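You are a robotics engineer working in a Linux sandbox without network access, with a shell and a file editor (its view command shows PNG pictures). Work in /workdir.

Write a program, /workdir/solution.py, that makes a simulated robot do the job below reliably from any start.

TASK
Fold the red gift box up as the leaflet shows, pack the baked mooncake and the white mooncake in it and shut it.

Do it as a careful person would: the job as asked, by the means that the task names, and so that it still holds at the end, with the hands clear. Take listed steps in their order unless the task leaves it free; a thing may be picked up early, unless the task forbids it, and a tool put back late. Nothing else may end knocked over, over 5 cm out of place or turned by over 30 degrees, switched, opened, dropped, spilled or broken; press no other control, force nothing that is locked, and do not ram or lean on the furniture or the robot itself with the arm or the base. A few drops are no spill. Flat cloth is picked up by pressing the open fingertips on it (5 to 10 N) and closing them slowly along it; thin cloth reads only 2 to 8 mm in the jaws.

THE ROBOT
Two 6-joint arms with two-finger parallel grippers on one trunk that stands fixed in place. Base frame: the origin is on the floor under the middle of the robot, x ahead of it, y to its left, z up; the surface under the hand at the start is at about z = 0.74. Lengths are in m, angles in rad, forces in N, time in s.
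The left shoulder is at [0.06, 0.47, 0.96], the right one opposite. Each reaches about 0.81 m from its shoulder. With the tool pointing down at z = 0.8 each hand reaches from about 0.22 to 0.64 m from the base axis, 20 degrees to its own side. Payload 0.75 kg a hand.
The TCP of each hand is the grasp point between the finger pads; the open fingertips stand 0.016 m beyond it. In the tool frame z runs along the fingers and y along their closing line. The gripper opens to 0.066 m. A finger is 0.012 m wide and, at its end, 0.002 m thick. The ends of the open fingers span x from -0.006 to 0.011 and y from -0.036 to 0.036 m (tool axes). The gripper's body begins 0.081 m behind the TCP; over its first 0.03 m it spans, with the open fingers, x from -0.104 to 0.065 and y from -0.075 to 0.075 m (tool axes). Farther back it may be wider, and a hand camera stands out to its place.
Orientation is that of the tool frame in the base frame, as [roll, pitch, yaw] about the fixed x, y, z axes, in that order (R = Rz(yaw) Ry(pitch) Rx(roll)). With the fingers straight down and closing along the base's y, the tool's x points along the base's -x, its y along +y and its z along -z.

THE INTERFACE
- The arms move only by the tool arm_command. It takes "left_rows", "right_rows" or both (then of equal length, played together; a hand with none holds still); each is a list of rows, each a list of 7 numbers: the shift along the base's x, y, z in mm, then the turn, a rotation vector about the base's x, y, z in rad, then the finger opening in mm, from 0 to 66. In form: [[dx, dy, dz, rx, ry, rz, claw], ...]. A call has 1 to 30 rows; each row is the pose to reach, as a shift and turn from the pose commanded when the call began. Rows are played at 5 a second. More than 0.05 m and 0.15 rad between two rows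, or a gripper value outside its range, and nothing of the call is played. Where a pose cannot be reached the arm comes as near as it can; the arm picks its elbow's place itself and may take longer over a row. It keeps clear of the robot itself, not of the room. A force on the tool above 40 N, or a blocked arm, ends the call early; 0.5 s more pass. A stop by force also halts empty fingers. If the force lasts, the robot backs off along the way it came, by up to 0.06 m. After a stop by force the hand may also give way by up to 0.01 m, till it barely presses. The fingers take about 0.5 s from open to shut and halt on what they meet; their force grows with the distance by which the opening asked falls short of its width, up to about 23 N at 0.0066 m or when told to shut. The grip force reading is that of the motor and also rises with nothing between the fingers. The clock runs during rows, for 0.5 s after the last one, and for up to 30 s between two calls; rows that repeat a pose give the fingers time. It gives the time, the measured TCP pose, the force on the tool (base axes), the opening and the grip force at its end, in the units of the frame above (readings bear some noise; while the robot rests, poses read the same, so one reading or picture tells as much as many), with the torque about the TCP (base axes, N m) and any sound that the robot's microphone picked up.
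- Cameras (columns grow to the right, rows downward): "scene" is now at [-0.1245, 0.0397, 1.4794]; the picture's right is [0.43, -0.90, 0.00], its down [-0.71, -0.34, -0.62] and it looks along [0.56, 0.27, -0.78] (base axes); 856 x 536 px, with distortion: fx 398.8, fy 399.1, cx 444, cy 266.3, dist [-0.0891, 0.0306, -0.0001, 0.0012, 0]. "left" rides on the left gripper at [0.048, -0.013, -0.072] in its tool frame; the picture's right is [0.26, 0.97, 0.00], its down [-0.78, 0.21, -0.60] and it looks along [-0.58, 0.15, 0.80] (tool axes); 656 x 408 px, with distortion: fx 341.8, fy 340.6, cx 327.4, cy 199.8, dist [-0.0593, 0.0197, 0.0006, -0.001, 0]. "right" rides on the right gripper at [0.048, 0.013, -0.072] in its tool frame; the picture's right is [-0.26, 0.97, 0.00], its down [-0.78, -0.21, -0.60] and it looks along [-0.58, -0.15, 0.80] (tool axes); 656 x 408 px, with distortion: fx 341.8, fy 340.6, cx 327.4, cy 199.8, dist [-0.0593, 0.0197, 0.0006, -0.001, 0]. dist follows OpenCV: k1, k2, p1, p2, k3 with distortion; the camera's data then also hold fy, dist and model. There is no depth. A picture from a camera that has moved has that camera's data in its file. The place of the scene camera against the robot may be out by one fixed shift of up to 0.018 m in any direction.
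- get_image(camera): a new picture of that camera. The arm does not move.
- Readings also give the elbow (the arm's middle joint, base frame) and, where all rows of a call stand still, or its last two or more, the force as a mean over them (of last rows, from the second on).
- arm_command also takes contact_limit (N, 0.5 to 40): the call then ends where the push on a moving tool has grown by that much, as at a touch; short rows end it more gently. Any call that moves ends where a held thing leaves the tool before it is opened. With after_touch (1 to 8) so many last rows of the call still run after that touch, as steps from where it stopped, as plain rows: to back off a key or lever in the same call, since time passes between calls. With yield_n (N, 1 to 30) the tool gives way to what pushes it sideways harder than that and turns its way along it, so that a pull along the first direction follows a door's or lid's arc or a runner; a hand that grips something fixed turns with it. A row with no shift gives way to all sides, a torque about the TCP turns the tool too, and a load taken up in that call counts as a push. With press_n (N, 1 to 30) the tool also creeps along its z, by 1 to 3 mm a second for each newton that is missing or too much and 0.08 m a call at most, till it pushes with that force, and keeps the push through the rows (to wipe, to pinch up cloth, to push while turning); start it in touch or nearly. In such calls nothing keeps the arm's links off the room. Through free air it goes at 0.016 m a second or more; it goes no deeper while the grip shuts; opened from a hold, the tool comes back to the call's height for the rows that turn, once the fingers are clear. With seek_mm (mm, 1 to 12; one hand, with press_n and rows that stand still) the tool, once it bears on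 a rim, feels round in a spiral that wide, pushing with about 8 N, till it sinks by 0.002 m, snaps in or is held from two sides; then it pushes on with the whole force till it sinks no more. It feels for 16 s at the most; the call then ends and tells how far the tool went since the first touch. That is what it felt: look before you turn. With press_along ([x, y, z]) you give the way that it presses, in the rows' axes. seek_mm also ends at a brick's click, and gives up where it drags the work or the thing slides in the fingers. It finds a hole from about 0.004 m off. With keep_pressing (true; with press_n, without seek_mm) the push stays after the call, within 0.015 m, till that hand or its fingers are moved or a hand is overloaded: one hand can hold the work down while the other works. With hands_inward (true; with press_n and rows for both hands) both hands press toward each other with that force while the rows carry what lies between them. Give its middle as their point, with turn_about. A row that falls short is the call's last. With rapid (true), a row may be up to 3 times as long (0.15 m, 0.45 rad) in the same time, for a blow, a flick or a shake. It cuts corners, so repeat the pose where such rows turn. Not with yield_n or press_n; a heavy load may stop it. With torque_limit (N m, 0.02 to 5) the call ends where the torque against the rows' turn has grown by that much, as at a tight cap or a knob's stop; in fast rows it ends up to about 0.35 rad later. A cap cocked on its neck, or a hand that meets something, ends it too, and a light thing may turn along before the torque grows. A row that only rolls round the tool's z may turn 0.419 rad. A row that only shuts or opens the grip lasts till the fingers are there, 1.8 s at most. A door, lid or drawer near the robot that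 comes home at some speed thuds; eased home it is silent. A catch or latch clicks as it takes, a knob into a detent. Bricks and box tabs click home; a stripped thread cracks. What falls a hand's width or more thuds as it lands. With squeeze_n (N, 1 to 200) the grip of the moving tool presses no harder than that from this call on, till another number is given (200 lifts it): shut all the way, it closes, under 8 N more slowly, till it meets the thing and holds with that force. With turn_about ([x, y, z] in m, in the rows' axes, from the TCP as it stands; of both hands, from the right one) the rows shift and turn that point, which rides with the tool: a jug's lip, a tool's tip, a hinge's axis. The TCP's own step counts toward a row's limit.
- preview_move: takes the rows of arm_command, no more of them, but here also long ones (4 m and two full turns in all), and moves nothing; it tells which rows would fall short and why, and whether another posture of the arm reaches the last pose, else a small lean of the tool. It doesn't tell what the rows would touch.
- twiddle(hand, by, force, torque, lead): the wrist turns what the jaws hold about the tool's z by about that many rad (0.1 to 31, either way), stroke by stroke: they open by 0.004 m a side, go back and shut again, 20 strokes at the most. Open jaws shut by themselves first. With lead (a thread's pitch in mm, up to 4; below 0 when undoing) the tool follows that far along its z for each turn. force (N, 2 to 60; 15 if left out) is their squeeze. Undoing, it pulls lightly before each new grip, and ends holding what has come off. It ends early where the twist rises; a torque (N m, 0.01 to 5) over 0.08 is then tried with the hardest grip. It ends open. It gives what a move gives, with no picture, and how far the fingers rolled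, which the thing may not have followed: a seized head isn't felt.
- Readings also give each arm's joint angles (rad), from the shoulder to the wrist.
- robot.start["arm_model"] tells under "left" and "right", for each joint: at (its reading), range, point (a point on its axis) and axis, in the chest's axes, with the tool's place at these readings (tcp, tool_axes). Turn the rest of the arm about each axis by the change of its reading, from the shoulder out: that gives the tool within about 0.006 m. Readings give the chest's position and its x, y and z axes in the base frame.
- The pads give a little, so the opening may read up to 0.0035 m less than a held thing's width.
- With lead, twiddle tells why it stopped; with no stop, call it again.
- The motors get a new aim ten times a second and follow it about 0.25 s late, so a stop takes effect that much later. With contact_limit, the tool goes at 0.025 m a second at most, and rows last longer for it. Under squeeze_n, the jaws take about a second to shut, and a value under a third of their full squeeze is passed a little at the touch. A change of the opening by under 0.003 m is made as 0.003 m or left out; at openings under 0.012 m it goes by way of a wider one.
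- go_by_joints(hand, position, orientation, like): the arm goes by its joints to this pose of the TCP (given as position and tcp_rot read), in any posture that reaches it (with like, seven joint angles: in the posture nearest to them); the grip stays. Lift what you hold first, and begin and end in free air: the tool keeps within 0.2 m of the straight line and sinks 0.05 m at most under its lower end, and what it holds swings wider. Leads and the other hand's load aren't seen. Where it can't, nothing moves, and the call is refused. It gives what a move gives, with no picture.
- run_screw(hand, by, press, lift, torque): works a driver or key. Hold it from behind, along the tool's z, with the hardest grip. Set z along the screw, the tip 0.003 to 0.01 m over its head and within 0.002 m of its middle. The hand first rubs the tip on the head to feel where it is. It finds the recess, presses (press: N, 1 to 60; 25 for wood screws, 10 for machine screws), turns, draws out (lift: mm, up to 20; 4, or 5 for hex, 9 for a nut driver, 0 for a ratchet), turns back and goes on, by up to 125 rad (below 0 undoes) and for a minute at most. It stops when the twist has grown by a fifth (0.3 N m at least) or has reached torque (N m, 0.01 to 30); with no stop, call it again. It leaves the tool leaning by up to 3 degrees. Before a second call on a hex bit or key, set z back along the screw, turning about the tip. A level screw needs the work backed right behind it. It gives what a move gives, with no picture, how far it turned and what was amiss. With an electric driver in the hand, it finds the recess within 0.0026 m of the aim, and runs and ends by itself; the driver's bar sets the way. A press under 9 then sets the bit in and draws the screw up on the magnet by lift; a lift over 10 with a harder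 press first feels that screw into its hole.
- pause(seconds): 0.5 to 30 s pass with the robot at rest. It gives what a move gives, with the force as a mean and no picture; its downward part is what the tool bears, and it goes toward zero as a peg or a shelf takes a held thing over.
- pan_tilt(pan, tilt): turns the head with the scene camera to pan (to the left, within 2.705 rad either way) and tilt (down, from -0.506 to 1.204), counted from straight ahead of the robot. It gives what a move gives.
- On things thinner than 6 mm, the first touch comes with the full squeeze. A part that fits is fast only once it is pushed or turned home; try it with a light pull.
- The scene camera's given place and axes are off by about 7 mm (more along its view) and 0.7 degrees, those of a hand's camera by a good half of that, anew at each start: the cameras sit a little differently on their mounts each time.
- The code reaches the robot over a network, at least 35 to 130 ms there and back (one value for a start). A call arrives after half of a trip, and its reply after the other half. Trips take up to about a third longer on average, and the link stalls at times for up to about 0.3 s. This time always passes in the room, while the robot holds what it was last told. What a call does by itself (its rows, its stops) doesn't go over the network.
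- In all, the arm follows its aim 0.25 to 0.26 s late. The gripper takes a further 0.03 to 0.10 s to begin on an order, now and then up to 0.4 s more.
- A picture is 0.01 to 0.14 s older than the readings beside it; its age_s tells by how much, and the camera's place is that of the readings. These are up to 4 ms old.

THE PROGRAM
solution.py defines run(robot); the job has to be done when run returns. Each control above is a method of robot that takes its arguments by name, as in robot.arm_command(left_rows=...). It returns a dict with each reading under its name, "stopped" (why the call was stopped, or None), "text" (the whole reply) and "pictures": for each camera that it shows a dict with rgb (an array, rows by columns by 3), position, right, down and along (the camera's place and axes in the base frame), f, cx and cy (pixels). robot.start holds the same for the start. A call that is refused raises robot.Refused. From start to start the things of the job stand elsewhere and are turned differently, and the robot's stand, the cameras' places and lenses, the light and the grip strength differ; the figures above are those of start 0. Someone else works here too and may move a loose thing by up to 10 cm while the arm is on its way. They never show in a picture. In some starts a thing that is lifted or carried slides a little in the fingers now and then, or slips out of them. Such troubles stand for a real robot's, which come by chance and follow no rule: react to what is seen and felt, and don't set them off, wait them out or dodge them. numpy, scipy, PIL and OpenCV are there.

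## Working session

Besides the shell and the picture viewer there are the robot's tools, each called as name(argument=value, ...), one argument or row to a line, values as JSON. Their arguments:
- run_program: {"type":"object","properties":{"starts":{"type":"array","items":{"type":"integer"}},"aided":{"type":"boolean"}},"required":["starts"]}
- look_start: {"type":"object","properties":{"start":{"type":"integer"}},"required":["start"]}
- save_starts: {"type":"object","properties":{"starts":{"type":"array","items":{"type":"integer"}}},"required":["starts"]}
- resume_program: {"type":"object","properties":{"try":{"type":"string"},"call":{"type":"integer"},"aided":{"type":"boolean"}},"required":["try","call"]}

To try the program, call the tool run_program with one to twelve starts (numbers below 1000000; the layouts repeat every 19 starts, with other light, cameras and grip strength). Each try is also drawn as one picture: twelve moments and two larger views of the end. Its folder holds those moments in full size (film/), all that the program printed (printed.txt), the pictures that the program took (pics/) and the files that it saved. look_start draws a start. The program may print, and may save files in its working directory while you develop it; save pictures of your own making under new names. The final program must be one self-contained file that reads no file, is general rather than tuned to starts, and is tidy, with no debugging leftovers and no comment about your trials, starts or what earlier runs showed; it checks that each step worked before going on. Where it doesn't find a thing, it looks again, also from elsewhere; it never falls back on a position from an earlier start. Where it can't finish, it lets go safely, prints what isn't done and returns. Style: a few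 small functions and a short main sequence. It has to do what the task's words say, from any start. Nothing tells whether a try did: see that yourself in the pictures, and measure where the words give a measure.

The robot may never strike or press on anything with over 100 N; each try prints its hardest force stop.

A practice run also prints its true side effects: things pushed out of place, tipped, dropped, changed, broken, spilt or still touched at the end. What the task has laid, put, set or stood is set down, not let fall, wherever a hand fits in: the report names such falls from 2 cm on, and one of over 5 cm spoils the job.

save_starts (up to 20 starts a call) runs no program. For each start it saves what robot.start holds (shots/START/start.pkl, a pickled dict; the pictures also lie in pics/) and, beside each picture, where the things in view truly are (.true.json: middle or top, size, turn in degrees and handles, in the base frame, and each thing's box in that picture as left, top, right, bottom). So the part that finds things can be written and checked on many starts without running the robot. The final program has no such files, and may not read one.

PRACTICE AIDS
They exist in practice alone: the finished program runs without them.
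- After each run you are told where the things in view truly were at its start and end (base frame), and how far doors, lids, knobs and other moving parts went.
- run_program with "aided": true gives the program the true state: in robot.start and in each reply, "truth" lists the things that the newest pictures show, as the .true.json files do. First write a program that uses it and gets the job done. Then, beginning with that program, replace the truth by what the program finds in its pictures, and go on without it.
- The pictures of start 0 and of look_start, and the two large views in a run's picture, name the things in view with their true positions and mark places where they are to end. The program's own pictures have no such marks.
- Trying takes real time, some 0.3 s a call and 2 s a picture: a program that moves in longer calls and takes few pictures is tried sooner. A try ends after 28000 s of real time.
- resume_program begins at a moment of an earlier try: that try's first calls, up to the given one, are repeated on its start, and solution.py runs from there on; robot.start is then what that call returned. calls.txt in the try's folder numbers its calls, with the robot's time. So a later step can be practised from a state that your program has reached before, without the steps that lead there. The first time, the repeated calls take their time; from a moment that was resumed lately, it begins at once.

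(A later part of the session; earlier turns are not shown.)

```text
truly, at the start (base frame, m): red gift box middle [0.409, 0.222, 0.741], turned 85.0 degrees; baked mooncake middle [0.407, -0.109, 0.755], turned -19.0 degrees; red gift box inside top [0.408, 0.222, 0.743], turned 85.0 degrees; white mooncake middle [0.473, 0.053, 0.755], turned 23.0 degrees; red gift box right side middle [0.419, 0.329, 0.741], turned to -0.0 degrees (shut 90.0, open 0.0); red gift box right back ear middle [0.342, 0.335, 0.741], turned to 0.0 degrees (shut 90.0, open 0.0); red gift box right front ear middle [0.496, 0.322, 0.741], turned to -0.0 degrees (shut 90.0, open 0.0); red gift box back wall middle [0.332, 0.229, 0.741], turned to -0.0 degrees (shut 90.0, open 0.0); red gift box right lid wing middle [0.266, 0.329, 0.741], turned to 0.0 degrees (shut 90.0, open 0.0); red gift box front wall middle [0.486, 0.215, 0.741], turned to -0.0 degrees (shut 90.0, open 0.0); red gift box wall top middle [0.515, 0.213, 0.741], turned to -0.0 degrees (shut 90.0, open 0.0); red gift box lid middle [0.261, 0.235, 0.741], turned to -0.0 degrees (shut 90.0, open 0.0); red gift box inner wall middle [0.543, 0.21, 0.741], turned to -0.0 degrees (shut 90.0, open 0.0); red gift box left side middle [0.4, 0.115, 0.741], turned to -0.0 degrees (shut 90.0, open 0.0); red gift box left back ear middle [0.324, 0.122, 0.741], turned to 0.0 degrees (shut 90.0, open 0.0); red gift box left front ear middle [0.477, 0.109, 0.741], turned to -0.0 degrees (shut 90.0, open 0.0)
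truly, at the end (base frame, m): red gift box middle [0.402, -0.073, 0.741], turned 1.0 degrees; red gift box wall top middle [0.403, -0.122, 0.793], turned to 81.9 degrees (shut 90.0, open 0.0); red gift box front wall middle [0.404, -0.125, 0.767], turned to 89.5 degrees (shut 90.0, open 0.0); red gift box inner wall middle [0.403, -0.118, 0.768], turned to 97.2 degrees (shut 90.0, open 0.0); red gift box lid flap middle [0.403, -0.113, 0.767], turned to 84.5 degrees (shut 90.0, open 0.0); red gift box left side middle [0.321, -0.075, 0.767], turned to 90.4 degrees (shut 90.0, open 0.0); red gift box left lid wing middle [0.326, -0.069, 0.772], turned to 90.6 degrees (shut 90.0, open 0.0); red gift box lid middle [0.402, -0.066, 0.79], turned to 95.3 degrees (shut 90.0, open 0.0); red gift box left back ear middle [0.349, -0.026, 0.767], turned to 89.6 degrees (shut 90.0, open 0.0); red gift box back wall middle [0.401, -0.021, 0.767], turned to 87.7 degrees (shut 90.0, open 0.0); red gift box right lid wing middle [0.477, -0.066, 0.773], turned to 97.5 degrees (shut 90.0, open 0.0); red gift box right side middle [0.484, -0.072, 0.767], turned to 90.5 degrees (shut 90.0, open 0.0); altar set leaflet middle [0.641, -0.08, 0.873], turned 90.0 degrees
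truly, parts that move: red gift box right side turns from 90 (shut) to 0 (open) degrees: -0 at the start, -0 to 160.6 on the way, 90.5 at the end; red gift box right back ear turns from 90 (shut) to 0 (open) degrees: 0 at the start, -77.1 to 167.3 on the way, 89.5 at the end; red gift box right front ear turns from 90 (shut) to 0 (open) degrees: -0 at the start, -77.1 to 166.8 on the way, 89.6 at the end; red gift box back wall turns from 90 (shut) to 0 (open) degrees: -0 at the start, -0.1 to 90.5 on the way, 87.7 at the end; red gift box right lid wing turns from 90 (shut) to 0 (open) degrees: 0 at the start, 0 to 172 on the way, 97.5 at the end; red gift box front wall turns from 90 (shut) to 0 (open) degrees: -0 at the start, -0.2 to 90.6 on the way, 89.5 at the end; red gift box wall top turns from 90 (shut) to 0 (open) degrees: -0 at the start, -0.1 to 98.3 on the way, 81.9 at the end; red gift box lid turns from 90 (shut) to 0 (open) degrees: -0 at the start, -1.3 to 95.3 on the way, 95.3 at the end

start 86: the program ran to its end; ended at 1456 s after 688 calls; force stops 0; side effects: none; picture: runs/110_start86/film.png
truly, at the start (base frame, m): red gift box middle [0.44, 0.232, 0.741], turned -90.0 degrees; baked mooncake middle [0.429, 0.013, 0.755], turned 80.0 degrees; red gift box inside top [0.442, 0.232, 0.743], turned -90.0 degrees; white mooncake middle [0.443, -0.114, 0.755], turned 51.0 degrees; red gift box left front ear middle [0.363, 0.339, 0.741], turned to -0.0 degrees (shut 90.0, open 0.0); red gift box left side middle [0.44, 0.339, 0.741], turned to -0.0 degrees (shut 90.0, open 0.0); red gift box front wall middle [0.363, 0.232, 0.741], turned to -0.0 degrees (shut 90.0, open 0.0); red gift box wall top middle [0.334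, 0.233, 0.741], turned to -0.0 degrees (shut 90.0, open 0.0); red gift box inner wall middle [0.305, 0.233, 0.741], turned to -0.0 degrees (shut 90.0, open 0.0); red gift box left back ear middle [0.517, 0.339, 0.741], turned to 0.0 degrees (shut 90.0, open 0.0); red gift box back wall middle [0.517, 0.232, 0.741], turned to -0.0 degrees (shut 90.0, open 0.0); red gift box right front ear middle [0.362, 0.125, 0.741], turned to -0.0 degrees (shut 90.0, open 0.0); red gift box right side middle [0.439, 0.125, 0.741], turned to -0.0 degrees (shut 90.0, open 0.0); red gift box left lid wing middle [0.592, 0.326, 0.741], turned to 0.0 degrees (shut 90.0, open 0.0); red gift box lid middle [0.589, 0.231, 0.741], turned to -0.0 degrees (shut 90.0, open 0.0); red gift box right back ear middle [0.516, 0.125, 0.741], turned to 0.0 degrees (shut 90.0, open 0.0)
truly, at the end (base frame, m): red gift box middle [0.401, -0.074, 0.741], turned 3.0 degrees; red gift box wall top middle [0.403, -0.122, 0.793], turned to 89.7 degrees (shut 90.0, open 0.0); red gift box front wall middle [0.403, -0.126, 0.767], turned to 89.4 degrees (shut 90.0, open 0.0); red gift box inner wall middle [0.403, -0.118, 0.767], turned to 89.5 degrees (shut 90.0, open 0.0); red gift box left side middle [0.319, -0.078, 0.767], turned to 90.5 degrees (shut 90.0, open 0.0); red gift box lid flap middle [0.403, -0.114, 0.769], turned to 85.6 degrees (shut 90.0, open 0.0); red gift box left lid wing middle [0.324, -0.073, 0.773], turned to 91.8 degrees (shut 90.0, open 0.0); red gift box lid middle [0.4, -0.067, 0.791], turned to 94.2 degrees (shut 90.0, open 0.0); red gift box left back ear middle [0.345, -0.028, 0.767], turned to 89.5 degrees (shut 90.0, open 0.0); red gift box back wall middle [0.398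, -0.021, 0.767], turned to 87.7 degrees (shut 90.0, open 0.0); red gift box right lid wing middle [0.475, -0.064, 0.774], turned to 98.0 degrees (shut 90.0, open 0.0); red gift box right side middle [0.482, -0.069, 0.767], turned to 90.5 degrees (shut 90.0, open 0.0); red gift box right back ear middle [0.451, -0.022, 0.767], turned to 89.5 degrees (shut 90.0, open 0.0); altar set leaflet middle [0.641, -0.18, 0.873], turned 90.0 degrees; gift box leaflet middle [0.642, 0.578, 0.873], turned -93.0 degrees
truly, parts that move: red gift box left front ear turns from 90 (shut) to 0 (open) degrees: -0 at the start, -73.3 to 167.7 on the way, 89.6 at the end; red gift box left side turns from 90 (shut) to 0 (open) degrees: -0 at the start, -0 to 159.4 on the way, 90.5 at the end; red gift box front wall turns from 90 (shut) to 0 (open) degrees: -0 at the start, -0.3 to 90.6 on the way, 89.4 at the end; red gift box wall top turns from 90 (shut) to 0 (open) degrees: -0 at the start, -0.1 to 98.2 on the way, 89.7 at the end; red gift box inner wall turns from 90 (shut) to 0 (open) degrees: -0 at the start, -1.1 to 110.3 on the way, 89.5 at the end; red gift box left back ear turns from 90 (shut) to 0 (open) degrees: 0 at the start, -73.3 to 165 on the way, 89.5 at the end; red gift box back wall turns from 90 (shut) to 0 (open) degrees: -0 at the start, -0.3 to 90.5 on the way, 87.7 at the end; red gift box right front ear turns from 90 (shut) to 0 (open) degrees: -0 at the start, -77.1 to 168.7 on the way, 89.6 at the end

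start 87: the program ran to its end; ended at 1486 s after 732 calls; force stops 0; side effects: none; picture: runs/110_start87/film.png
truly, at the start (base frame, m): red gift box middle [0.384, 0.244, 0.741], turned 144.0 degrees; baked mooncake middle [0.442, -0.091, 0.755], turned -170.0 degrees; red gift box inside top [0.383, 0.243, 0.743], turned 144.0 degrees; white mooncake middle [0.365, -0.066, 0.755], turned 91.0 degrees; red gift box back wall middle [0.338, 0.182, 0.741], turned to -0.0 degrees (shut 90.0, open 0.0); red gift box right side middle [0.297, 0.308, 0.741], turned to -0.0 degrees (shut 90.0, open 0.0); red gift box right back ear middle [0.252, 0.246, 0.741], turned to 0.0 degrees (shut 90.0, open 0.0); red gift box left lid wing middle [0.37, 0.066, 0.741], turned to 0.0 degrees (shut 90.0, open 0.0); red gift box front wall middle [0.429, 0.306, 0.741], turned to -0.0 degrees (shut 90.0, open 0.0); red gift box lid middle [0.295, 0.124, 0.741], turned to -0.0 degrees (shut 90.0, open 0.0); red gift box left side middle [0.47, 0.181, 0.741], turned to -0.0 degrees (shut 90.0, open 0.0); red gift box left back ear middle [0.424, 0.119, 0.741], turned to 0.0 degrees (shut 90.0, open 0.0); red gift box wall top middle [0.447, 0.33, 0.741], turned to -0.0 degrees (shut 90.0, open 0.0); red gift box right lid wing middle [0.218, 0.178, 0.741], turned to 0.0 degrees (shut 90.0, open 0.0); red gift box lid flap middle [0.255, 0.07, 0.741], turned to -0.0 degrees (shut 90.0, open 0.0); red gift box right front ear middle [0.343, 0.37, 0.741], turned to -0.0 degrees (shut 90.0, open 0.0)
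truly, at the end (base frame, m): red gift box middle [0.4, -0.074, 0.741], turned 1.0 degrees; red gift box wall top middle [0.4, -0.122, 0.793], turned to 88.2 degrees (shut 90.0, open 0.0); red gift box front wall middle [0.4, -0.125, 0.767], turned to 89.4 degrees (shut 90.0, open 0.0); red gift box inner wall middle [0.4, -0.118, 0.768], turned to 91.0 degrees (shut 90.0, open 0.0); red gift box lid flap middle [0.4, -0.114, 0.767], turned to 84.7 degrees (shut 90.0, open 0.0); red gift box left side middle [0.319, -0.074, 0.767], turned to 90.4 degrees (shut 90.0, open 0.0); red gift box left lid wing middle [0.323, -0.069, 0.773], turned to 90.4 degrees (shut 90.0, open 0.0); red gift box lid middle [0.4, -0.067, 0.79], turned to 95.0 degrees (shut 90.0, open 0.0); red gift box right front ear middle [0.452, -0.122, 0.767], turned to 89.6 degrees (shut 90.0, open 0.0); red gift box right lid wing middle [0.475, -0.067, 0.773], turned to 97.2 degrees (shut 90.0, open 0.0); red gift box back wall middle [0.4, -0.021, 0.767], turned to 87.7 degrees (shut 90.0, open 0.0); red gift box right side middle [0.481, -0.073, 0.767], turned to 90.4 degrees (shut 90.0, open 0.0); red gift box right back ear middle [0.452, -0.025, 0.767], turned to 89.5 degrees (shut 90.0, open 0.0); altar set leaflet middle [0.641, -0.18, 0.873], turned 90.0 degrees; gift box leaflet middle [0.649, 0.58, 0.873], turned -90.0 degrees
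truly, parts that move: red gift box back wall turns from 90 (shut) to 0 (open) degrees: -0 at the start, -0.2 to 90.5 on the way, 87.7 at the end; red gift box right side turns from 90 (shut) to 0 (open) degrees: -0 at the start, -0 to 160.7 on the way, 90.4 at the end; red gift box right back ear turns from 90 (shut) to 0 (open) degrees: 0 at the start, -77.4 to 165.9 on the way, 89.5 at the end; red gift box left lid wing turns from 90 (shut) to 0 (open) degrees: 0 at the start, 0 to 165.2 on the way, 90.4 at the end; red gift box front wall turns from 90 (shut) to 0 (open) degrees: -0 at the start, -0.2 to 90.6 on the way, 89.4 at the end; red gift box lid turns from 90 (shut) to 0 (open) degrees: -0 at the start, -1.9 to 95 on the way, 95 at the end; red gift box left side turns from 90 (shut) to 0 (open) degrees: -0 at the start, -0 to 158.5 on the way, 90.4 at the end; red gift box left back ear turns from 90 (shut) to 0 (open) degrees: 0 at the start, -70.5 to 165.6 on the way, 89.5 at the end

start 88: the program ran to its end; ended at 1488 s after 732 calls; force stops 0; side effects: none; picture: runs/110_start88/film.png
truly, at the start (base frame, m): red gift box middle [0.429, 0.289, 0.741], turned -61.0 degrees; baked mooncake middle [0.534, 0.003, 0.755], turned 86.0 degrees; red gift box inside top [0.43, 0.29, 0.743], turned -61.0 degrees; white mooncake middle [0.384, -0.065, 0.755], turned -170.0 degrees; red gift box left front ear middle [0.309, 0.344, 0.741], turned to -0.0 degrees (shut 90.0, open 0.0); red gift box left side middle [0.377, 0.382, 0.741], turned to -0.0 degrees (shut 90.0, open 0.0); red gift box front wall middle [0.361, 0.251, 0.741], turned to -0.0 degrees (shut 90.0, open 0.0); red gift box wall top middle [0.336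, 0.237, 0.741], turned to -0.0 degrees (shut 90.0, open 0.0); red gift box inner wall middle [0.311, 0.223, 0.741], turned to -0.0 degrees (shut 90.0, open 0.0); red gift box left back ear middle [0.444, 0.42, 0.741], turned to 0.0 degrees (shut 90.0, open 0.0); red gift box back wall middle [0.496, 0.326, 0.741], turned to -0.0 degrees (shut 90.0, open 0.0); red gift box left lid wing middle [0.515, 0.445, 0.741], turned to 0.0 degrees (shut 90.0, open 0.0); red gift box right front ear middle [0.414, 0.157, 0.741], turned to -0.0 degrees (shut 90.0, open 0.0); red gift box right side middle [0.481, 0.195, 0.741], turned to -0.0 degrees (shut 90.0, open 0.0); red gift box lid middle [0.559, 0.362, 0.741], turned to -0.0 degrees (shut 90.0, open 0.0); red gift box right back ear middle [0.548, 0.233, 0.741], turned to 0.0 degrees (shut 90.0, open 0.0)
truly, at the end (base frame, m): red gift box middle [0.402, -0.065, 0.741], turned 2.0 degrees; red gift box wall top middle [0.404, -0.113, 0.793], turned to 81.3 degrees (shut 90.0, open 0.0); red gift box front wall middle [0.404, -0.116, 0.767], turned to 89.5 degrees (shut 90.0, open 0.0); red gift box inner wall middle [0.404, -0.109, 0.768], turned to 97.8 degrees (shut 90.0, open 0.0); red gift box lid flap middle [0.404, -0.105, 0.767], turned to 84.6 degrees (shut 90.0, open 0.0); red gift box left side middle [0.321, -0.068, 0.767], turned to 90.4 degrees (shut 90.0, open 0.0); red gift box left lid wing middle [0.325, -0.062, 0.773], turned to 88.4 degrees (shut 90.0, open 0.0); red gift box lid middle [0.402, -0.058, 0.79], turned to 95.1 degrees (shut 90.0, open 0.0); red gift box right front ear middle [0.456, -0.111, 0.767], turned to 89.6 degrees (shut 90.0, open 0.0); red gift box back wall middle [0.401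, -0.012, 0.767], turned to 87.7 degrees (shut 90.0, open 0.0); red gift box right lid wing middle [0.478, -0.056, 0.773], turned to 93.8 degrees (shut 90.0, open 0.0); red gift box right side middle [0.484, -0.062, 0.767], turned to 90.3 degrees (shut 90.0, open 0.0); red gift box right back ear middle [0.453, -0.014, 0.767], turned to 89.5 degrees (shut 90.0, open 0.0)
truly, parts that move: red gift box left front ear turns from 90 (shut) to 0 (open) degrees: -0 at the start, -73.9 to 165.6 on the way, 89.6 at the end; red gift box left side turns from 90 (shut) to 0 (open) degrees: -0 at the start, -0 to 159.6 on the way, 90.4 at the end; red gift box front wall turns from 90 (shut) to 0 (open) degrees: -0 at the start, -0.2 to 90.6 on the way, 89.5 at the end; red gift box wall top turns from 90 (shut) to 0 (open) degrees: -0 at the start, -0 to 98.2 on the way, 81.3 at the end; red gift box inner wall turns from 90 (shut) to 0 (open) degrees: -0 at the start, -1.5 to 108.5 on the way, 97.8 at the end; red gift box left back ear turns from 90 (shut) to 0 (open) degrees: 0 at the start, -73.9 to 165.8 on the way, 89.5 at the end; red gift box back wall turns from 90 (shut) to 0 (open) degrees: -0 at the start, -0.2 to 90.5 on the way, 87.7 at the end; red gift box left lid wing turns from 90 (shut) to 0 (open) degrees: 0 at the start, 0 to 165.8 on the way, 88.4 at the end

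start 89: the program ran to its end; ended at 1501 s after 738 calls; force stops 0; side effects: none; picture: runs/110_start89/film.png
truly, at the start (base frame, m): red gift box middle [0.569, 0.348, 0.741], turned 71.0 degrees; baked mooncake middle [0.463, 0.075, 0.755], turned -168.0 degrees; red gift box inside top [0.567, 0.348, 0.743], turned 71.0 degrees; white mooncake middle [0.389, -0.032, 0.755], turned 44.0 degrees; red gift box lid flap middle [0.364, 0.419, 0.741], turned to -0.0 degrees (shut 90.0, open 0.0); red gift box lid middle [0.428, 0.397, 0.741], turned to -0.0 degrees (shut 90.0, open 0.0); red gift box right lid wing middle [0.456, 0.487, 0.741], turned to 0.0 degrees (shut 90.0, open 0.0); red gift box left lid wing middle [0.394, 0.308, 0.741], turned to 0.0 degrees (shut 90.0, open 0.0); red gift box back wall middle [0.496, 0.373, 0.741], turned to -0.0 degrees (shut 90.0, open 0.0); red gift box right back ear middle [0.531, 0.474, 0.741], turned to 0.0 degrees (shut 90.0, open 0.0); red gift box left back ear middle [0.461, 0.272, 0.741], turned to 0.0 degrees (shut 90.0, open 0.0); red gift box right side middle [0.604, 0.449, 0.741], turned to -0.0 degrees (shut 90.0, open 0.0); red gift box left side middle [0.533, 0.246, 0.741], turned to -0.0 degrees (shut 90.0, open 0.0); red gift box front wall middle [0.642, 0.322, 0.741], turned to -0.0 degrees (shut 90.0, open 0.0); red gift box right front ear middle [0.677, 0.423, 0.741], turned to -0.0 degrees (shut 90.0, open 0.0); red gift box left front ear middle [0.607, 0.221, 0.741], turned to -0.0 degrees (shut 90.0, open 0.0)
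truly, at the end (base frame, m): red gift box middle [0.413, -0.074, 0.741], turned 0.0 degrees; red gift box left front ear middle [0.361, -0.123, 0.767], turned to 89.6 degrees (shut 90.0, open 0.0); red gift box wall top middle [0.413, -0.123, 0.793], turned to 90.4 degrees (shut 90.0, open 0.0); red gift box front wall middle [0.414, -0.126, 0.767], turned to 89.4 degrees (shut 90.0, open 0.0); red gift box inner wall middle [0.413, -0.119, 0.767], turned to 88.8 degrees (shut 90.0, open 0.0); red gift box lid flap middle [0.413, -0.115, 0.766], turned to 83.8 degrees (shut 90.0, open 0.0); red gift box left side middle [0.332, -0.075, 0.767], turned to 90.3 degrees (shut 90.0, open 0.0); red gift box left lid wing middle [0.337, -0.069, 0.772], turned to 93.4 degrees (shut 90.0, open 0.0); red gift box lid middle [0.413, -0.067, 0.79], turned to 95.9 degrees (shut 90.0, open 0.0); red gift box right front ear middle [0.466, -0.123, 0.767], turned to 89.6 degrees (shut 90.0, open 0.0); red gift box left back ear middle [0.36, -0.026, 0.767], turned to 89.5 degrees (shut 90.0, open 0.0); red gift box back wall middle [0.413, -0.022, 0.767], turned to 87.8 degrees (shut 90.0, open 0.0); red gift box right lid wing middle [0.488, -0.068, 0.772], turned to 96.6 degrees (shut 90.0, open 0.0); red gift box right side middle [0.495, -0.074, 0.767], turned to 90.3 degrees (shut 90.0, open 0.0); red gift box right back ear middle [0.466, -0.026, 0.767], turned to 89.5 degrees (shut 90.0, open 0.0)
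truly, parts that move: red gift box lid flap turns from 90 (shut) to 0 (open) degrees: -0 at the start, -0 to 115 on the way, 83.8 at the end; red gift box lid turns from 90 (shut) to 0 (open) degrees: -0 at the start, -0.5 to 95.9 on the way, 95.9 at the end; red gift box right lid wing turns from 90 (shut) to 0 (open) degrees: 0 at the start, 0 to 172 on the way, 96.6 at the end; red gift box left lid wing turns from 90 (shut) to 0 (open) degrees: 0 at the start, -4.3 to 165.1 on the way, 93.4 at the end; red gift box back wall turns from 90 (shut) to 0 (open) degrees: -0 at the start, -0.1 to 90.6 on the way, 87.8 at the end; red gift box right back ear turns from 90 (shut) to 0 (open) degrees: 0 at the start, -64.8 to 167.3 on the way, 89.5 at the end; red gift box left back ear turns from 90 (shut) to 0 (open) degrees: 0 at the start, -71 to 165.2 on the way, 89.5 at the end; red gift box right side turns from 90 (shut) to 0 (open) degrees: -0 at the start, -0 to 158.7 on the way, 90.3 at the end
```

View /workdir/runs/110_start82/film.png

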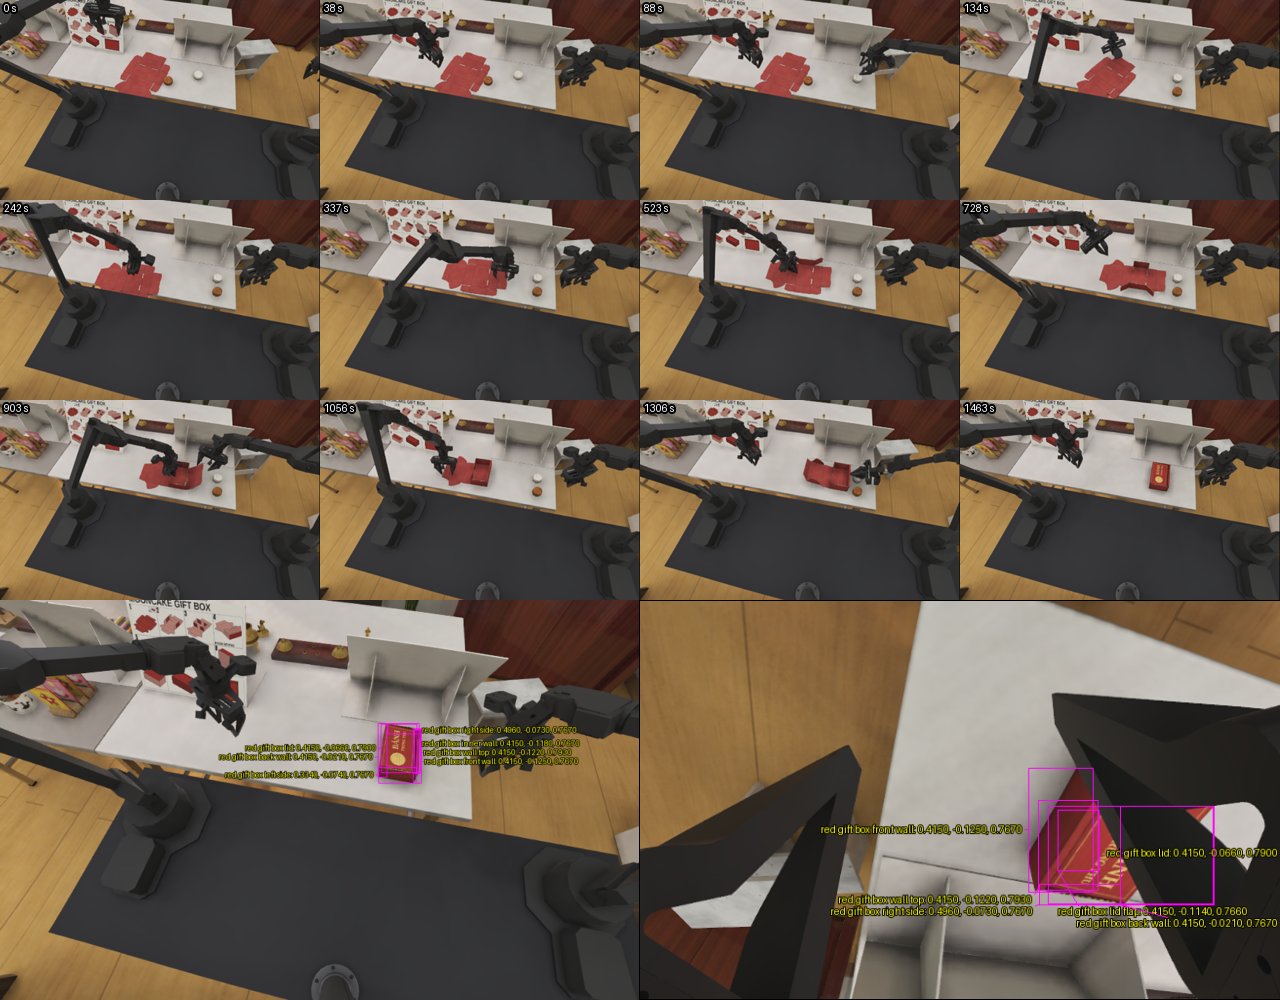

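```bash
cd /workdir; cp solution.py /workdir/final_110.py; for s in 80 81 82 83 84 85 86 87 88 89; do echo "## $s $(wc -c < runs/110_start$s/printed.txt)"; done; tail -n 60 runs/110_start81/calls.txt | cut -c1-200; ls runs/110_start81/pics | tail -n 12
```

```text
## 80 0
## 81 1878
## 82 0
## 83 0
## 84 0
## 85 0
## 86 0
## 87 0
## 88 0
## 89 0
440 939.6 s arm_command
441 939.7 s get_image
442 942.4 s arm_command
443 943.8 s arm_command
444 948.2 s arm_command
445 950.8 s pause
446 953.9 s arm_command
447 955.1 s arm_command
448 957.3 s arm_command
449 957.4 s get_image
450 959.8 s arm_command
451 964.5 s arm_command
452 966.9 s arm_command
453 967.0 s get_image
454 970.4 s arm_command
455 972.4 s arm_command
456 972.5 s get_image
457 974.0 s arm_command
458 974.8 s arm_command
459 975.6 s arm_command
460 976.4 s arm_command
461 977.2 s arm_command
462 983.1 s arm_command
463 984.9 s arm_command
464 988.5 s pause
465 990.7 s arm_command
466 991.9 s arm_command
467 993.1 s arm_command
468 994.9 s arm_command
469 995.0 s get_image
470 999.2 s arm_command
471 1000.7 s arm_command
472 1000.8 s get_image
473 1003.2 s arm_command
474 1004.4 s arm_command
475 1005.8 s arm_command
476 1007.1 s arm_command
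477 1007.2 s get_image
478 1011.4 s arm_command
479 1011.4 s get_image
480 1014.0 s arm_command
481 1016.3 s arm_command
482 1016.4 s get_image
483 1018.2 s arm_command
484 1024.1 s arm_command
485 1030.7 s arm_command
486 1031.7 s arm_command
487 1032.5 s arm_command
488 1035.7 s arm_command
489 1037.0 s arm_command
490 1039.8 s arm_command
491 1044.0 s arm_command
492 1044.9 s go_by_joints
493 1045.7 s go_by_joints
494 1047.9 s arm_command
495 1048.7 s go_by_joints
496 1049.5 s go_by_joints
497 1049.8 s get_image
498 1054.6 s arm_command
499 1054.7 s get_image
522_left.json
522_left.png
527_left.json
527_left.png
529_left.json
529_left.png
533_right.json
533_right.png
548_scene.json
548_scene.png
550_left.json
550_left.png
```

```bash
cd /workdir; sed -n 960,1420p solution.py
```

```text
SURFACE = np.array([(x, y, 0) for x in range(-132, 133, 6) for y in range(-160, 240, 6) if CHART[y + 250, x + 250] >= 0])
CAKE = np.array([(r * np.cos(a), r * np.sin(a), z) for a in np.arange(0, 6.28, 0.3)
                 for r, z in ((CAKE_RADIUS, 8), (CAKE_RADIUS, 19), (CAKE_RADIUS, CAKE_HEIGHT), (13, CAKE_HEIGHT))])
REST = {'left': frame(lean(0, 0, 60), (290, 370, 930)), 'right': frame(lean(0, 0, 120), (290, -270, 930))}

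# ---------------------------------------------------------------- folding
WORK_X, ONE_HAND_Y, TWO_HANDS_Y, LID_Y = 405, 160, 50, -70      # where the box lies for each kind of work
# How far the free edge is from the crease, where along it a finger may go, where the other hand may hold the card,
# where the box lies meanwhile, the angle to bend it to, and the angle that must stay.
FLAPS = {
    'side': (50.5, (0, -18, 18, -36, 36), [(0, -20), (0, -36), (0, 20), (0, 36)], TWO_HANDS_Y, 162, 87),
    'top': (55, (0, -15, 15)),
    'front': (106.2, (0, -15, 15), [(0, 15), (0, 0), (0, 28)], TWO_HANDS_Y, 88, 30),
    'wing': (42.1, (0,), [(-10, 150), (-30, 150), (-10, 125), (-10, 175), (-40, 125)], LID_Y, 156, 89),
    'flap': (42.1, (0, -40, 40), [(45, 160), (-45, 160), (35, 150), (-35, 150)], LID_Y, 95, 42),
}
OTHER_PLACES = [(0, 0), (0, 0), (15, -25), (-10, 25), (25, 0), (0, -35)]        # added after so many mishaps
EAR_STAGES = [(-35, 1), (5, 1), (40, 1), (70, 1), (100, 1), (35, 0), (100, 0), (165, 0)]      # angle, other finger inside?
AJAR = 145                         # the lid's angle to the table while its flap is bent in
# A spot on the blank's edge, the point of its long axis about which a push there turns it, and what must lie flat.
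SHOVES = [((66, 215), -57, ('back', 186.1)), ((77, -138), 121, ('front', 106.2))]


def bearing(vector):
    return np.degrees(np.arctan2(vector[1], vector[0]))


def raised(T, height):
    return frame(p=Z * height) @ T


def Move(arm, path, penalty=0.0, **details):
    return SimpleNamespace(arm=arm, path=path, penalty=penalty, **details)


def holds(world, spots, tilts=(15, 30, 40, 47)):
    """Ways of pressing the card down at one of these spots."""
    moves = []
    for arm, (rank, spot) in product(world.arms, enumerate(spots)):
        point = apply(world.box(), (*spot, CARD)[:3])
        home = bearing(SHOULDER[arm.side] - point)
        for azimuth, tilt in product(home + np.array([-50, -25, 0, 25, 50]), tilts):
            moves.append(Move(arm, [(fingertip(lean(azimuth, tilt, azimuth + 90), point), 0)], 0.05 * rank, point=point))
    return moves


def pair(world, moves, spare, holders, bends, what):
    """The best of these moves together with a way for the other hand to hold the box, clear of the card as it bends."""
    obstacles = np.vstack([world.obstacles(changed=bend) for bend in [()] + bends] + [cake + 1.3 * CAKE for cake in world.cakes.values()])
    pairs = []
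    usable = {arm: world.rank([holder for holder in holders if holder.arm is not arm], obstacles) for arm in world.arms}
    for move in world.rank([move for move in moves if usable[move.arm]], world.obstacles(spare))[:30]:
        if pairs and move.cost + move.penalty > pairs[0][0]:
            break
        swept = np.vstack([hull(T, gap, 8) for T, gap, *_ in move.path[::len(move.path) // 9 + 1]])
        for holder in world.rank(usable[move.arm], np.vstack([obstacles, swept]))[:1]:
            lever = abs(np.cross(holder.point - move.point, move.line)[2]) if hasattr(move, 'line') else 0
            pairs.append((move.cost + move.penalty + 0.7 * holder.cost ** 2 + holder.penalty + lever / 100, move, holder))
            pairs.sort(key=lambda pair: pair[0])
    if not pairs:
        raise Trouble(f'no room to {what}')
    return pairs[0][1:]


def hold(world, move, force=15):
    T, gap = move.path[0]
    world.travel(move.arm, raised(T, 25), gap)
    world.check(move.arm)
    move.arm.follow([(T,), (T, gap, -Z * force)], 7)
    world.loosen(2, 1)


def skim(world, move, force, pace):
    """Press the fingertips down, draw them along the move's path at the height where they touched, and lift them."""
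    arm = move.arm
    world.park(arm.other)
    hold(world, move, force)
    touch = (arm.pose() - arm.aim)[2, 3]
    arm.follow([(raised(T, touch), 0, -force * Z) for T, _ in move.path[1:]], pace)
    lag = (arm.aim - arm.pose())[:3, 3] * (1, 1, 0)
    arm.follow([(frame(p=lag) @ arm.aim, None, -force * Z), (frame(p=lag / 2) @ arm.aim,)], 7)
    arm.rise(75)


def placed(places, points):
    """Points of the box's frame as they lie with the box at each of these places (x, y, yaw)."""
    x, y, z = np.transpose(points)
    flat = (x + 1j * y) * np.exp(1j * places[:, 2:]) + places[:, :1] + 1j * places[:, 1:2]
    return np.stack([flat.real, flat.imag, TABLE + z + 0 * flat.real], -1)


def crowding(world, places):
    """How far the box would stray from the free part of the table at each of these places."""
    points = placed(places, carry(fold(world.angles), OUTLINE[0][::5], OUTLINE[1][::5]))
    room = np.min([world.beyond(points) - 24, points[..., 0] - 120]
                  + [np.linalg.norm((points - cake)[..., :2], axis=2) - CAKE_RADIUS - 15 for cake in world.cakes.values()], (0, 2))
    return np.maximum(-room, 0)


def berths(world, wish):
    """Places to which the box might be dragged, and how crowded the way to each is."""
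    shifts = np.array([(0, 0, 0), *product(range(-180, 181, 9), range(-280, 281, 14), [0])], float)
    shifts[1:, :2] += (wish - world.place[:2] + (4.5, 7)) % (9, 14) - (4.5, 7)
    crowds = np.array([crowding(world, world.place + share * shifts) for share in (0.1, 0.33, 0.66)])
    return world.place + shifts, crowds[1:].sum(0) + abs(shifts[:, 1]) * np.maximum(crowds - 16, 0).mean(0) / 2


def haul(world, goal):
    """Take the box by its locked front wall and slide it, square to the robot, to this place; False if no hand can."""
    goal = np.r_[goal[:2], goal[2] - wrapped(goal[2])]
    grips = [fingertip(rot(Y, slant) @ lean(0, 0, heading), (0, -48.2, 38)) for slant in range(-30, 31, 15) for heading in (90, -90)]
    moves = [Move(arm, [(world.box(place) @ T, 30) for place in np.linspace(world.place, goal, 4)], abs(T[0, 2]) / 4)
             for arm, T in product(world.arms, grips) if world.locked]
    for move in world.rank(moves, world.obstacles(list(PANELS)))[:1]:
        arm, start = move.arm, move.path[0][0]
        world.park(arm.other)
        world.travel(arm, raised(start, 60), 30)
        world.check(arm)
        arm.go(raised(start, 24), pace=15)
        arm.settle()
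        arm.follow([(start,)] + [(start, 0)] * 4, 15, squeeze_n=12)
        if not 5 < arm.opening < 14:
            raise Trouble('the front wall is not in the fingers')
        arm.follow([(T,) for T, _ in move.path[1:]], 8)
        arm.settle(2)
        arm.follow([(arm.aim, 30)] * 3 + [(raised(arm.aim, 80), 66)], 15, squeeze_n=200)
        world.loosen(4, 3)
        world.place[:] = goal
        world.inspect(arm)
        return True
    return False


def drag(world, goal):
    """Slide the box to this place under pressed fingertips, unless it can be taken by its wall."""
    if haul(world, goal):
        return
    spots = [(0, 30), (0, 0), (0, -30)] + [(0, 149)] * int(world.angles['back'] < 4)
    shift = np.r_[goal[:2] - world.place[:2], 0]
    moves = [move for move in world.rank(holds(world, spots, (0, 15, 30, 42)), world.obstacles())
             if move.point[0] + min(shift[0], 0) > world.edge + 25]
    for move in moves:
        move.path = [(frame(p=share * shift) @ move.path[0][0], 0) for share in np.linspace(0, 1, 4)]
        move.penalty = 2 * move.penalty + move.cost / 2
    move = best(world, moves, world.obstacles(list(PANELS)), 'slide the box')
    skim(world, move, 13, 12)
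    world.loosen(2 + np.linalg.norm(shift) / 12, 3)
    world.place[:] = goal
    world.inspect(move.arm)


def swung(places, pivot, turn):
    """These places of the box after it has turned by so many degrees about a point of its long axis."""
    after = places + (0, 0, np.radians(turn))
    after[:, :2] += (placed(places, [(0, pivot, 0)]) - placed(after, [(0, pivot, 0)]))[:, 0, :2]
    return after


def shoves(world, place, spot, pivot, turn):
    """The usable ways for shut fingertips to slide on the table and push this spot of the blank's edge round."""
    stages, moves = [(0, 20)] + [(turn * share, 5) for share in np.linspace(0, 1, 6)], []
    points = [placed(swung(place[None], pivot, angle), [spot + room * np.sign(spot[0]) * X])[0, 0] for angle, room in stages]
    for arm, swing, more, roll in product(world.arms, (0, -45, 45), (0, 12, -12, -24), (90, 30, 150)):
        homes = [SHOULDER[arm.side] - point for point in points]
        turns = [lean(bearing(home) + swing, np.interp(np.hypot(*home[:2]), (480, 690), (3, 30)) + more, bearing(home) + roll)
                 for home in homes]
        poses = [fingertip(R, point) for R, point in zip(turns, points)]
        wedge = max(wedging(arm.side, A, B) for A, B in zip(poses, poses[1:]))
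        if wedge < 0.75:
            moves.append(Move(arm, [(T, 0) for T in poses], abs(swing) / 300 + 2 * max(wedge - 0.5, 0)))
    with world.supposing(place):
        return world.rank(moves, world.obstacles([name for name in family(['lid']) if world.angles[name] < 25]))


def shove(world, move, spot, pivot, turn):
    skim(world, move, 4, 8)
    world.place[:] = swung(world.place[None], pivot, turn)[0]
    world.loosen(4 + abs(turn) / 5, 2 + abs(turn) / 10)
    world.inspect(move.arm)


def turn_box(world, wish, askew):
    """One step toward turning the box square: a shove at one end, or a drag that makes room for one; False if neither can be."""
    places, crowd = berths(world, wish)
    distance, options = np.linalg.norm((places - world.place)[:, :2], axis=1), []
    for ((x, y), pivot, panel), most in product(SHOVES, (50, 35, 20)):
        if abs(slope(world, *panel)) > 12:
            continue
        turn = -np.clip(askew, -most, most)
        spot = np.array([x * np.sign(turn * y), y, 0])
        cost = crowd + np.interp(distance, (0, 1, 12, 14, 350), (0, 1000, 1000, 55, 155)) - 3 * abs(turn)
        cost += 60 * max(world.mishaps - 1, 0) * world.dice.random()
        for share in (0, 0.4, 0.8, 1.1):
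            after = swung(places, pivot, share * turn)
            finger = placed(after, [spot + np.sign(spot[0]) * X * (5 if share else 20)])[:, 0]
            reach = np.min([np.linalg.norm((finger - shoulder)[:, :2], axis=1) for shoulder in SHOULDER.values()], 0)
            stray = np.max([max(world.edge + 18, 222) - finger[:, 0], 80 - world.beyond(finger), reach - 670,
                            (350 - reach) / 2, world.edge + 70 - after[:, 0], 0 * reach], 0)
            cost = cost + crowding(world, after) ** 2 / 10 + 10 * stray
        cost += 0.15 * np.linalg.norm(after[:, :2] - wish, axis=1)
        options += [(cost[i], i, spot, pivot, turn) for i in cost.argsort()[:8]]
    for cost, i, *how in sorted(options, key=lambda option: option[0]):
        for move in shoves(world, places[i], *how):
            drag(world, places[i]) if distance[i] else shove(world, move, *how)
            return True
    return False


def slide(world, y):
    """Bring the box, square to the robot, to this distance to the left, and as far ahead as is free."""
    row = np.linspace((max(WORK_X, world.edge + 100), y, 0), (world.edge + 100, y, 0), 30)
    wish = row[(crowding(world, row) - row[:, 0] / 5).argmin(), :2] + OTHER_PLACES[world.mishaps]
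    drags = 0
    for _ in range(30):
        askew = np.degrees(wrapped(world.place[2]))
        places, crowd = berths(world, wish)
        cost = (np.linalg.norm((places[:, :2] - wish) * (1.3, 1), axis=1) + crowd + crowding(world, places) ** 2 / 5
                + 6 * np.maximum(max(world.edge + 95, wish[0] - 20) - places[:, 0], 0))
        if abs(askew) > 3 + 2 * drags and haul(world, places[cost.argmin()]):
            drags += 1
        elif not (abs(askew) > 8 + drags and turn_box(world, wish, askew)):
            if cost[0] < cost.min() + 18 + 5 * drags:
                return
            drag(world, places[cost.argmin()])
            drags += 1
    raise Trouble('the box does not slide')


def station(world, y, plan):
    """Slide the box to this distance to the left, and on from there till the hands have room; gives their moves."""
    def awkward(place):
        with world.supposing(place), suppress(Trouble):
            return max(move.cost for move in plan())
        return 2

    slide(world, y)
    for bearable in (0.9, 0.96, 1):
        with suppress(Trouble):
            moves = plan()
            if max(move.cost for move in moves) < bearable:
                return moves
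        places = world.place + sorted(product((0, -14, 14, 21, -28, 28), (0, -28, 28, -56, 56), [0]), key=np.linalg.norm)[1:]
        crowds, costs = np.maximum(crowding(world, places) - 16, 0) / 100 + (places[:, 0] < world.edge + 80), []
        for i in crowds.argsort(kind='stable')[:(crowds < 0.2).sum()]:
            costs.append((awkward(places[i]) + crowds[i], *places[i]))
            if min(costs)[0] < 0.78 + crowds[i]:
                break
        if costs and min(costs)[0] < awkward(world.place) - 0.05:
            drag(world, np.array(min(costs)[1:]))
    return plan()


def best(world, moves, obstacles, what):
    moves = world.rank(moves, obstacles)
    if not moves:
        raise Trouble(f'no room to {what}')
    return moves[0]


def on_flap(hinge, length, how, angle, gap=66, bite=0.0):
    """The pose with the finger at the lower edge of a flap at this angle, its tip reaching so far past that edge."""
    R, finger, along = how
    out, up = rot(-Y, angle) @ X, rot(-Y, angle) @ Z
    face = unit(hinge[:3, :3].T @ R @ (0, finger * 0.09, -1) * (1, 0, 1))
    point = length * out - CARD / 2 * up + along * Y - bite * (face if face[0] < out[0] else out)
    return fingertip(R, apply(hinge, point), finger, gap)


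def arc(hinge, length, how, start, end):
    """The way of a finger that pushes a flap over by its face."""
    path = []
    for angle in np.linspace(start, end, int((end - start) / 7) + 2):
        bite = max(np.clip(length * np.sin(np.radians(start)) - 1, 0, 12), np.interp(angle, (45, 75), (0, 12)))
        push = rot(-Y, angle) @ (-np.interp(angle, (30, 70), (5, 0)), 0, min(0.3 * (angle - start), 0.08 * angle))
        gap = np.interp(angle, (15, 55, 140), (66, 30, 24))
        path.append((on_flap(hinge, length, how, angle, gap, bite), gap, hinge[:3, :3] @ push))
    return path


def sweeps(world, name, length, alongs, end):
    hinge, moves = world.hinge(name), []
    out, side = hinge[:3, 0], hinge[:3, 1]
    for arm, along, tilt, slant, finger in product(world.arms, alongs, (10, 18), range(-40, 41, 10), (1, -1)):
        how = rot(side, tilt) @ rot(out, slant) @ lean(0, 0, bearing(finger * out)), finger, along
        if strain(arm.side, fingertip(how[0], hinge[:3, 3])) < 1.2:
            moves.append(Move(arm, arc(hinge, length, how, slope(world, name, length), end), abs(slant) / 150, how=how,
                              point=apply(hinge, along * Y), line=out))
    return moves


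def slope(world, name, length):
    """The angle at which a flap's far edge stands, seen from its hinge; there may be more creases between."""
    _, hinge, away, _ = PANELS[name]
    x, y = np.add(hinge, np.multiply(away, length - 2))
    last = list(PANELS)[CHART[int(y) + 250, int(x) + 250]]
    out, _, up = apply(inv(world.hinge(name)) @ world.panel(last), (x, y, CARD / 2))
    return np.degrees(np.arctan2(up, out))


def pinch(hinge, length, how, angle, slack):
    """The pose and opening with one fingertip on the card behind a crease and the other at the flap's edge."""
    slant, finger, along = how
    out, side = hinge[:3, 0], hinge[:3, 1]
    pin = np.array([length - 63, along, CARD / 2])
    span = rot(-Y, angle) @ (length + slack, along, 0.5 - CARD / 2) - pin
    gap = min(np.linalg.norm(span), 66)
    R = rot(side, -np.degrees(np.arctan2(span[2], span[0]))) @ rot(out, slant) @ lean(0, 0, bearing(finger * out))
    return fingertip(R, apply(hinge, pin), -finger, gap), gap


def prise(world, name, length, alongs):
    """Pin the card with one finger, nip the edge of a flat flap with the other and tip it up, so that it stays ajar."""
    def plan():
        moves = [Move(arm, [pinch(world.hinge(name), length, how, angle, 3) for angle in (0, 38)], abs(how[0]) / 100, how=how)
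                 for arm, how in product(world.arms, product(range(-36, 37, 12), (1, -1), alongs))]
        return [best(world, moves, world.obstacles(family([name])), 'lift the ' + name)]

    def at(angle, slack):
        return pinch(world.hinge(name), length, move.how, angle, slack)[0]

    move, = station(world, ONE_HAND_Y, plan)
    arm, press = move.arm, -30 * Z
    world.park(arm.other)
    world.travel(arm, raised(at(0, 3), 40), 66)
    world.inspect(arm)
    arm.go(raised(at(0, 3), 4), pace=15)
    arm.settle()
    world.handled = [name]
    arm.follow([(at(0, 3),), (at(0, 3), 66, press)], 8)
    arm.follow([(at(0, -1), 42, press)] * 2, 13, squeeze_n=8 if name in ('top', 'flap') else 6.5)
    arm.follow([(at(angle, -1), 42, press) for angle in (3, 7, 12, 20, 29, 38, 38)], 8)
    arm.follow([(at(38, 6), 66, press / 6), (at(38, 6), 66), (raised(at(34, 6), 10),), (raised(at(20, 6), 45),)], 15)
    world.expect(name, 14, 5)
    world.loosen(6, 2)
    world.inspect(arm, name)


def sweep(world, name, length, alongs, spots, y, end):
    """Push a lifted flap over to this angle, hold it there a while and let it come back; the other hand holds the box."""
    move, holder = station(world, y, lambda: pair(world, sweeps(world, name, length, alongs, end), family([name]),
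                                                  holds(world, spots), [{name: end * i / 5} for i in (2, 3, 4, 5)], 'fold the ' + name))
    arm, out, rest = move.arm, world.hinge(name)[:3, 0], 0.58 * end
    ears = family([name])[1:] * name.startswith('side')
    world.park(arm)
    hold(world, holder, 18)
    world.travel(arm, frame(p=15 * out + 45 * Z) @ move.path[0][0], 66)
    world.check(arm)
    path = arc(world.hinge(name), length, move.how, slope(world, name, length), end)
    arm.follow([(frame(p=12 * out + 20 * Z) @ path[0][0], 66), (frame(p=5 * out + 3 * Z) @ path[0][0],)], 20)
    arm.settle()
    world.handled = [name, *ears]
    arm.follow([(frame(p=4 * out) @ path[0][0],), path[0][:2], *path], 6, squeeze_n=200)
    arm.insist(world.hinge(name)[:3, :3] @ rot(-Y, end) @ Z, np.interp(end, (90, 150), (6, 30)))
    world.robot.pause(seconds=3)
    back = arc(world.hinge(name), length, move.how, rest - 8, end)[::-1]
    arm.follow([(frame(p=out * 12 * i / len(back)) @ T, gap) for i, (T, gap, _) in enumerate(back)], 15)
    arm.rise(50, 66)
    holder.arm.rise(40)
    for ear in ears:
        world.expect(ear, -30, 8)
    world.expect(name, rest, 8)
    world.loosen(2, 1)
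    world.inspect(arm, name, *ears)


def lift_edge(world, name):
    length, alongs = FLAPS[name.strip('+-')][:2]
    for _ in range(5):
        if np.radians(slope(world, name, length)) * length > 5:
            return
        prise(world, name, length, alongs[:3])
    raise Trouble(f'the edge of the {name} does not lift')


def crease(world, name):
    """Bend a flap so far over that it stays up."""
    length, alongs, spots, y, end, enough = FLAPS[name.strip('+-')]
    for _ in range(4):
        if world.angles[name] > enough:
            return
        lift_edge(world, 'top' if name == 'front' and world.angles[name] < 4 else name)
        sweep(world, name, length, alongs, [(-x if '-' in name else x, y) for x, y in spots], y, end)
    if world.angles[name] < enough - 6:
        raise Trouble(f'the {name} does not stay up')


def straddle(hinge, axis, finger, angle, inside, clear):
    """The pose and opening with one finger behind an ear at this angle and the other inside or outside its side."""
    axis, turn, up = hinge[:3, :3].T @ axis, rot(-Y, angle), np.sign(hinge[2, 1]) * Y
    faces = [(turn @ X * (40 if inside else 36), -turn @ Z, 0, finger),
             (-16 * X, Z, clear, -finger) if inside else (-X * np.interp(angle, (30, 100), (22, 34)), -Z, clear, -finger)]
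    tips = [point + 10 * normal for point, normal, _, _ in faces]
    for _ in range(4):
        across = tips[0] - tips[1] - axis * ((tips[0] - tips[1]) @ axis)
        gap, across = min(np.linalg.norm(across), 66), unit(across) * finger
        R = np.array([np.cross(across, axis), across, axis]).T
        T = frame(R, np.mean(tips, 0) - R @ TIP)
        for tip, (point, normal, room, side) in zip(tips, faces):
            points = apply(T, (FINGER + Y * gap / 2) * (1, side, 1))
            tip += normal * (CARD / 2 + room - ((points[points @ up < 27] - point) @ normal).min())
    return hinge @ T, gap


def round_corner(world, name, how, start, end, inside):
    """The way of two fingers that turn an ear; they first tip its side out a little, and at last set it upright."""
    side, path = PANELS[name][0], []
    now = world.angles[side]
    for angle in np.linspace(start - 15, end, int((end - start) / 9) + 3):
        tipped = np.interp(angle, (start - 15, start + 10), (now, min(now, 82))) if inside else np.interp(angle, (110, end), (now, 91))
        clear = np.interp(angle, (start - 15, start + (5 if inside else 60)), (6, 0))
        path.append(straddle(world.hinge(name, {side: tipped}), *how, angle, inside, clear))
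    return path


def turn_ear(world, arm, name, how, end, inside):
    path = round_corner(world, name, how, world.angles[name], end, inside)
    (T, gap), rest, side = path[0], 0.56 * end, PANELS[name][0]
    world.travel(arm, raised(T, 45), gap)
    world.handled = [name]
    arm.go(T, pace=12)
    arm.follow(path, 6, squeeze_n=10)
    world.robot.pause(seconds=2)
    world.expect(side, min(world.angles[side], 82) if inside else 90, 4)
    arm.follow(round_corner(world, name, how, rest - 5, end, inside)[::-1], 12, squeeze_n=200)
    arm.rise(45, 66)
    world.expect(name, rest, 6)
    world.loosen(2, 1)


def fold_ear(world, name):
    """Bend an ear in against a finger inside its side, then pinch it flat to the side, so that it stays turned in."""
    x, y = np.sign(PANELS[name][1]) * (-1, 1)
    spots = [(40 * x, 20 * y), (40 * x, -20 * y), (0, -30 * y), (45 * x, 62 * y)]

    def plan():
        hinge, moves = world.hinge(name), []
        for arm, finger, turn, tilt in product(world.arms, (1, -1), (-50, 0, 50), (0, 10, 18, 26)):
            how = lean(bearing(SHOULDER[arm.side] - hinge[:3, 3]) + turn, tilt, 0)[:, 2], finger
            path = [straddle(hinge, *how, *stage, 0) for stage in EAR_STAGES]
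            moves.append(Move(arm, path, 4 * (1 - abs(how[0] @ hinge[:3, 1])), how=how))
        return pair(world, moves, [name, PANELS[name][0]], holds(world, spots), [{name: 90}], 'fold the ' + name)

    for _ in range(4):
        move, holder = station(world, TWO_HANDS_Y, plan)
        arm = move.arm
        world.park(arm)
        hold(world, holder, 15)
        world.travel(arm, raised(move.path[0][0], 55), 66)
        world.check(arm)
        if world.angles[name] < 40:
            turn_ear(world, arm, name, move.how, 100, True)
            world.check(arm)
        turn_ear(world, arm, name, move.how, 165, False)
        world.inspect(arm, name)
        holder.arm.rise(40)
        if world.angles[name] > 72:
            return
    raise Trouble(f'the {name} does not stay in')


def roll_over(world, how, upright, end):
```

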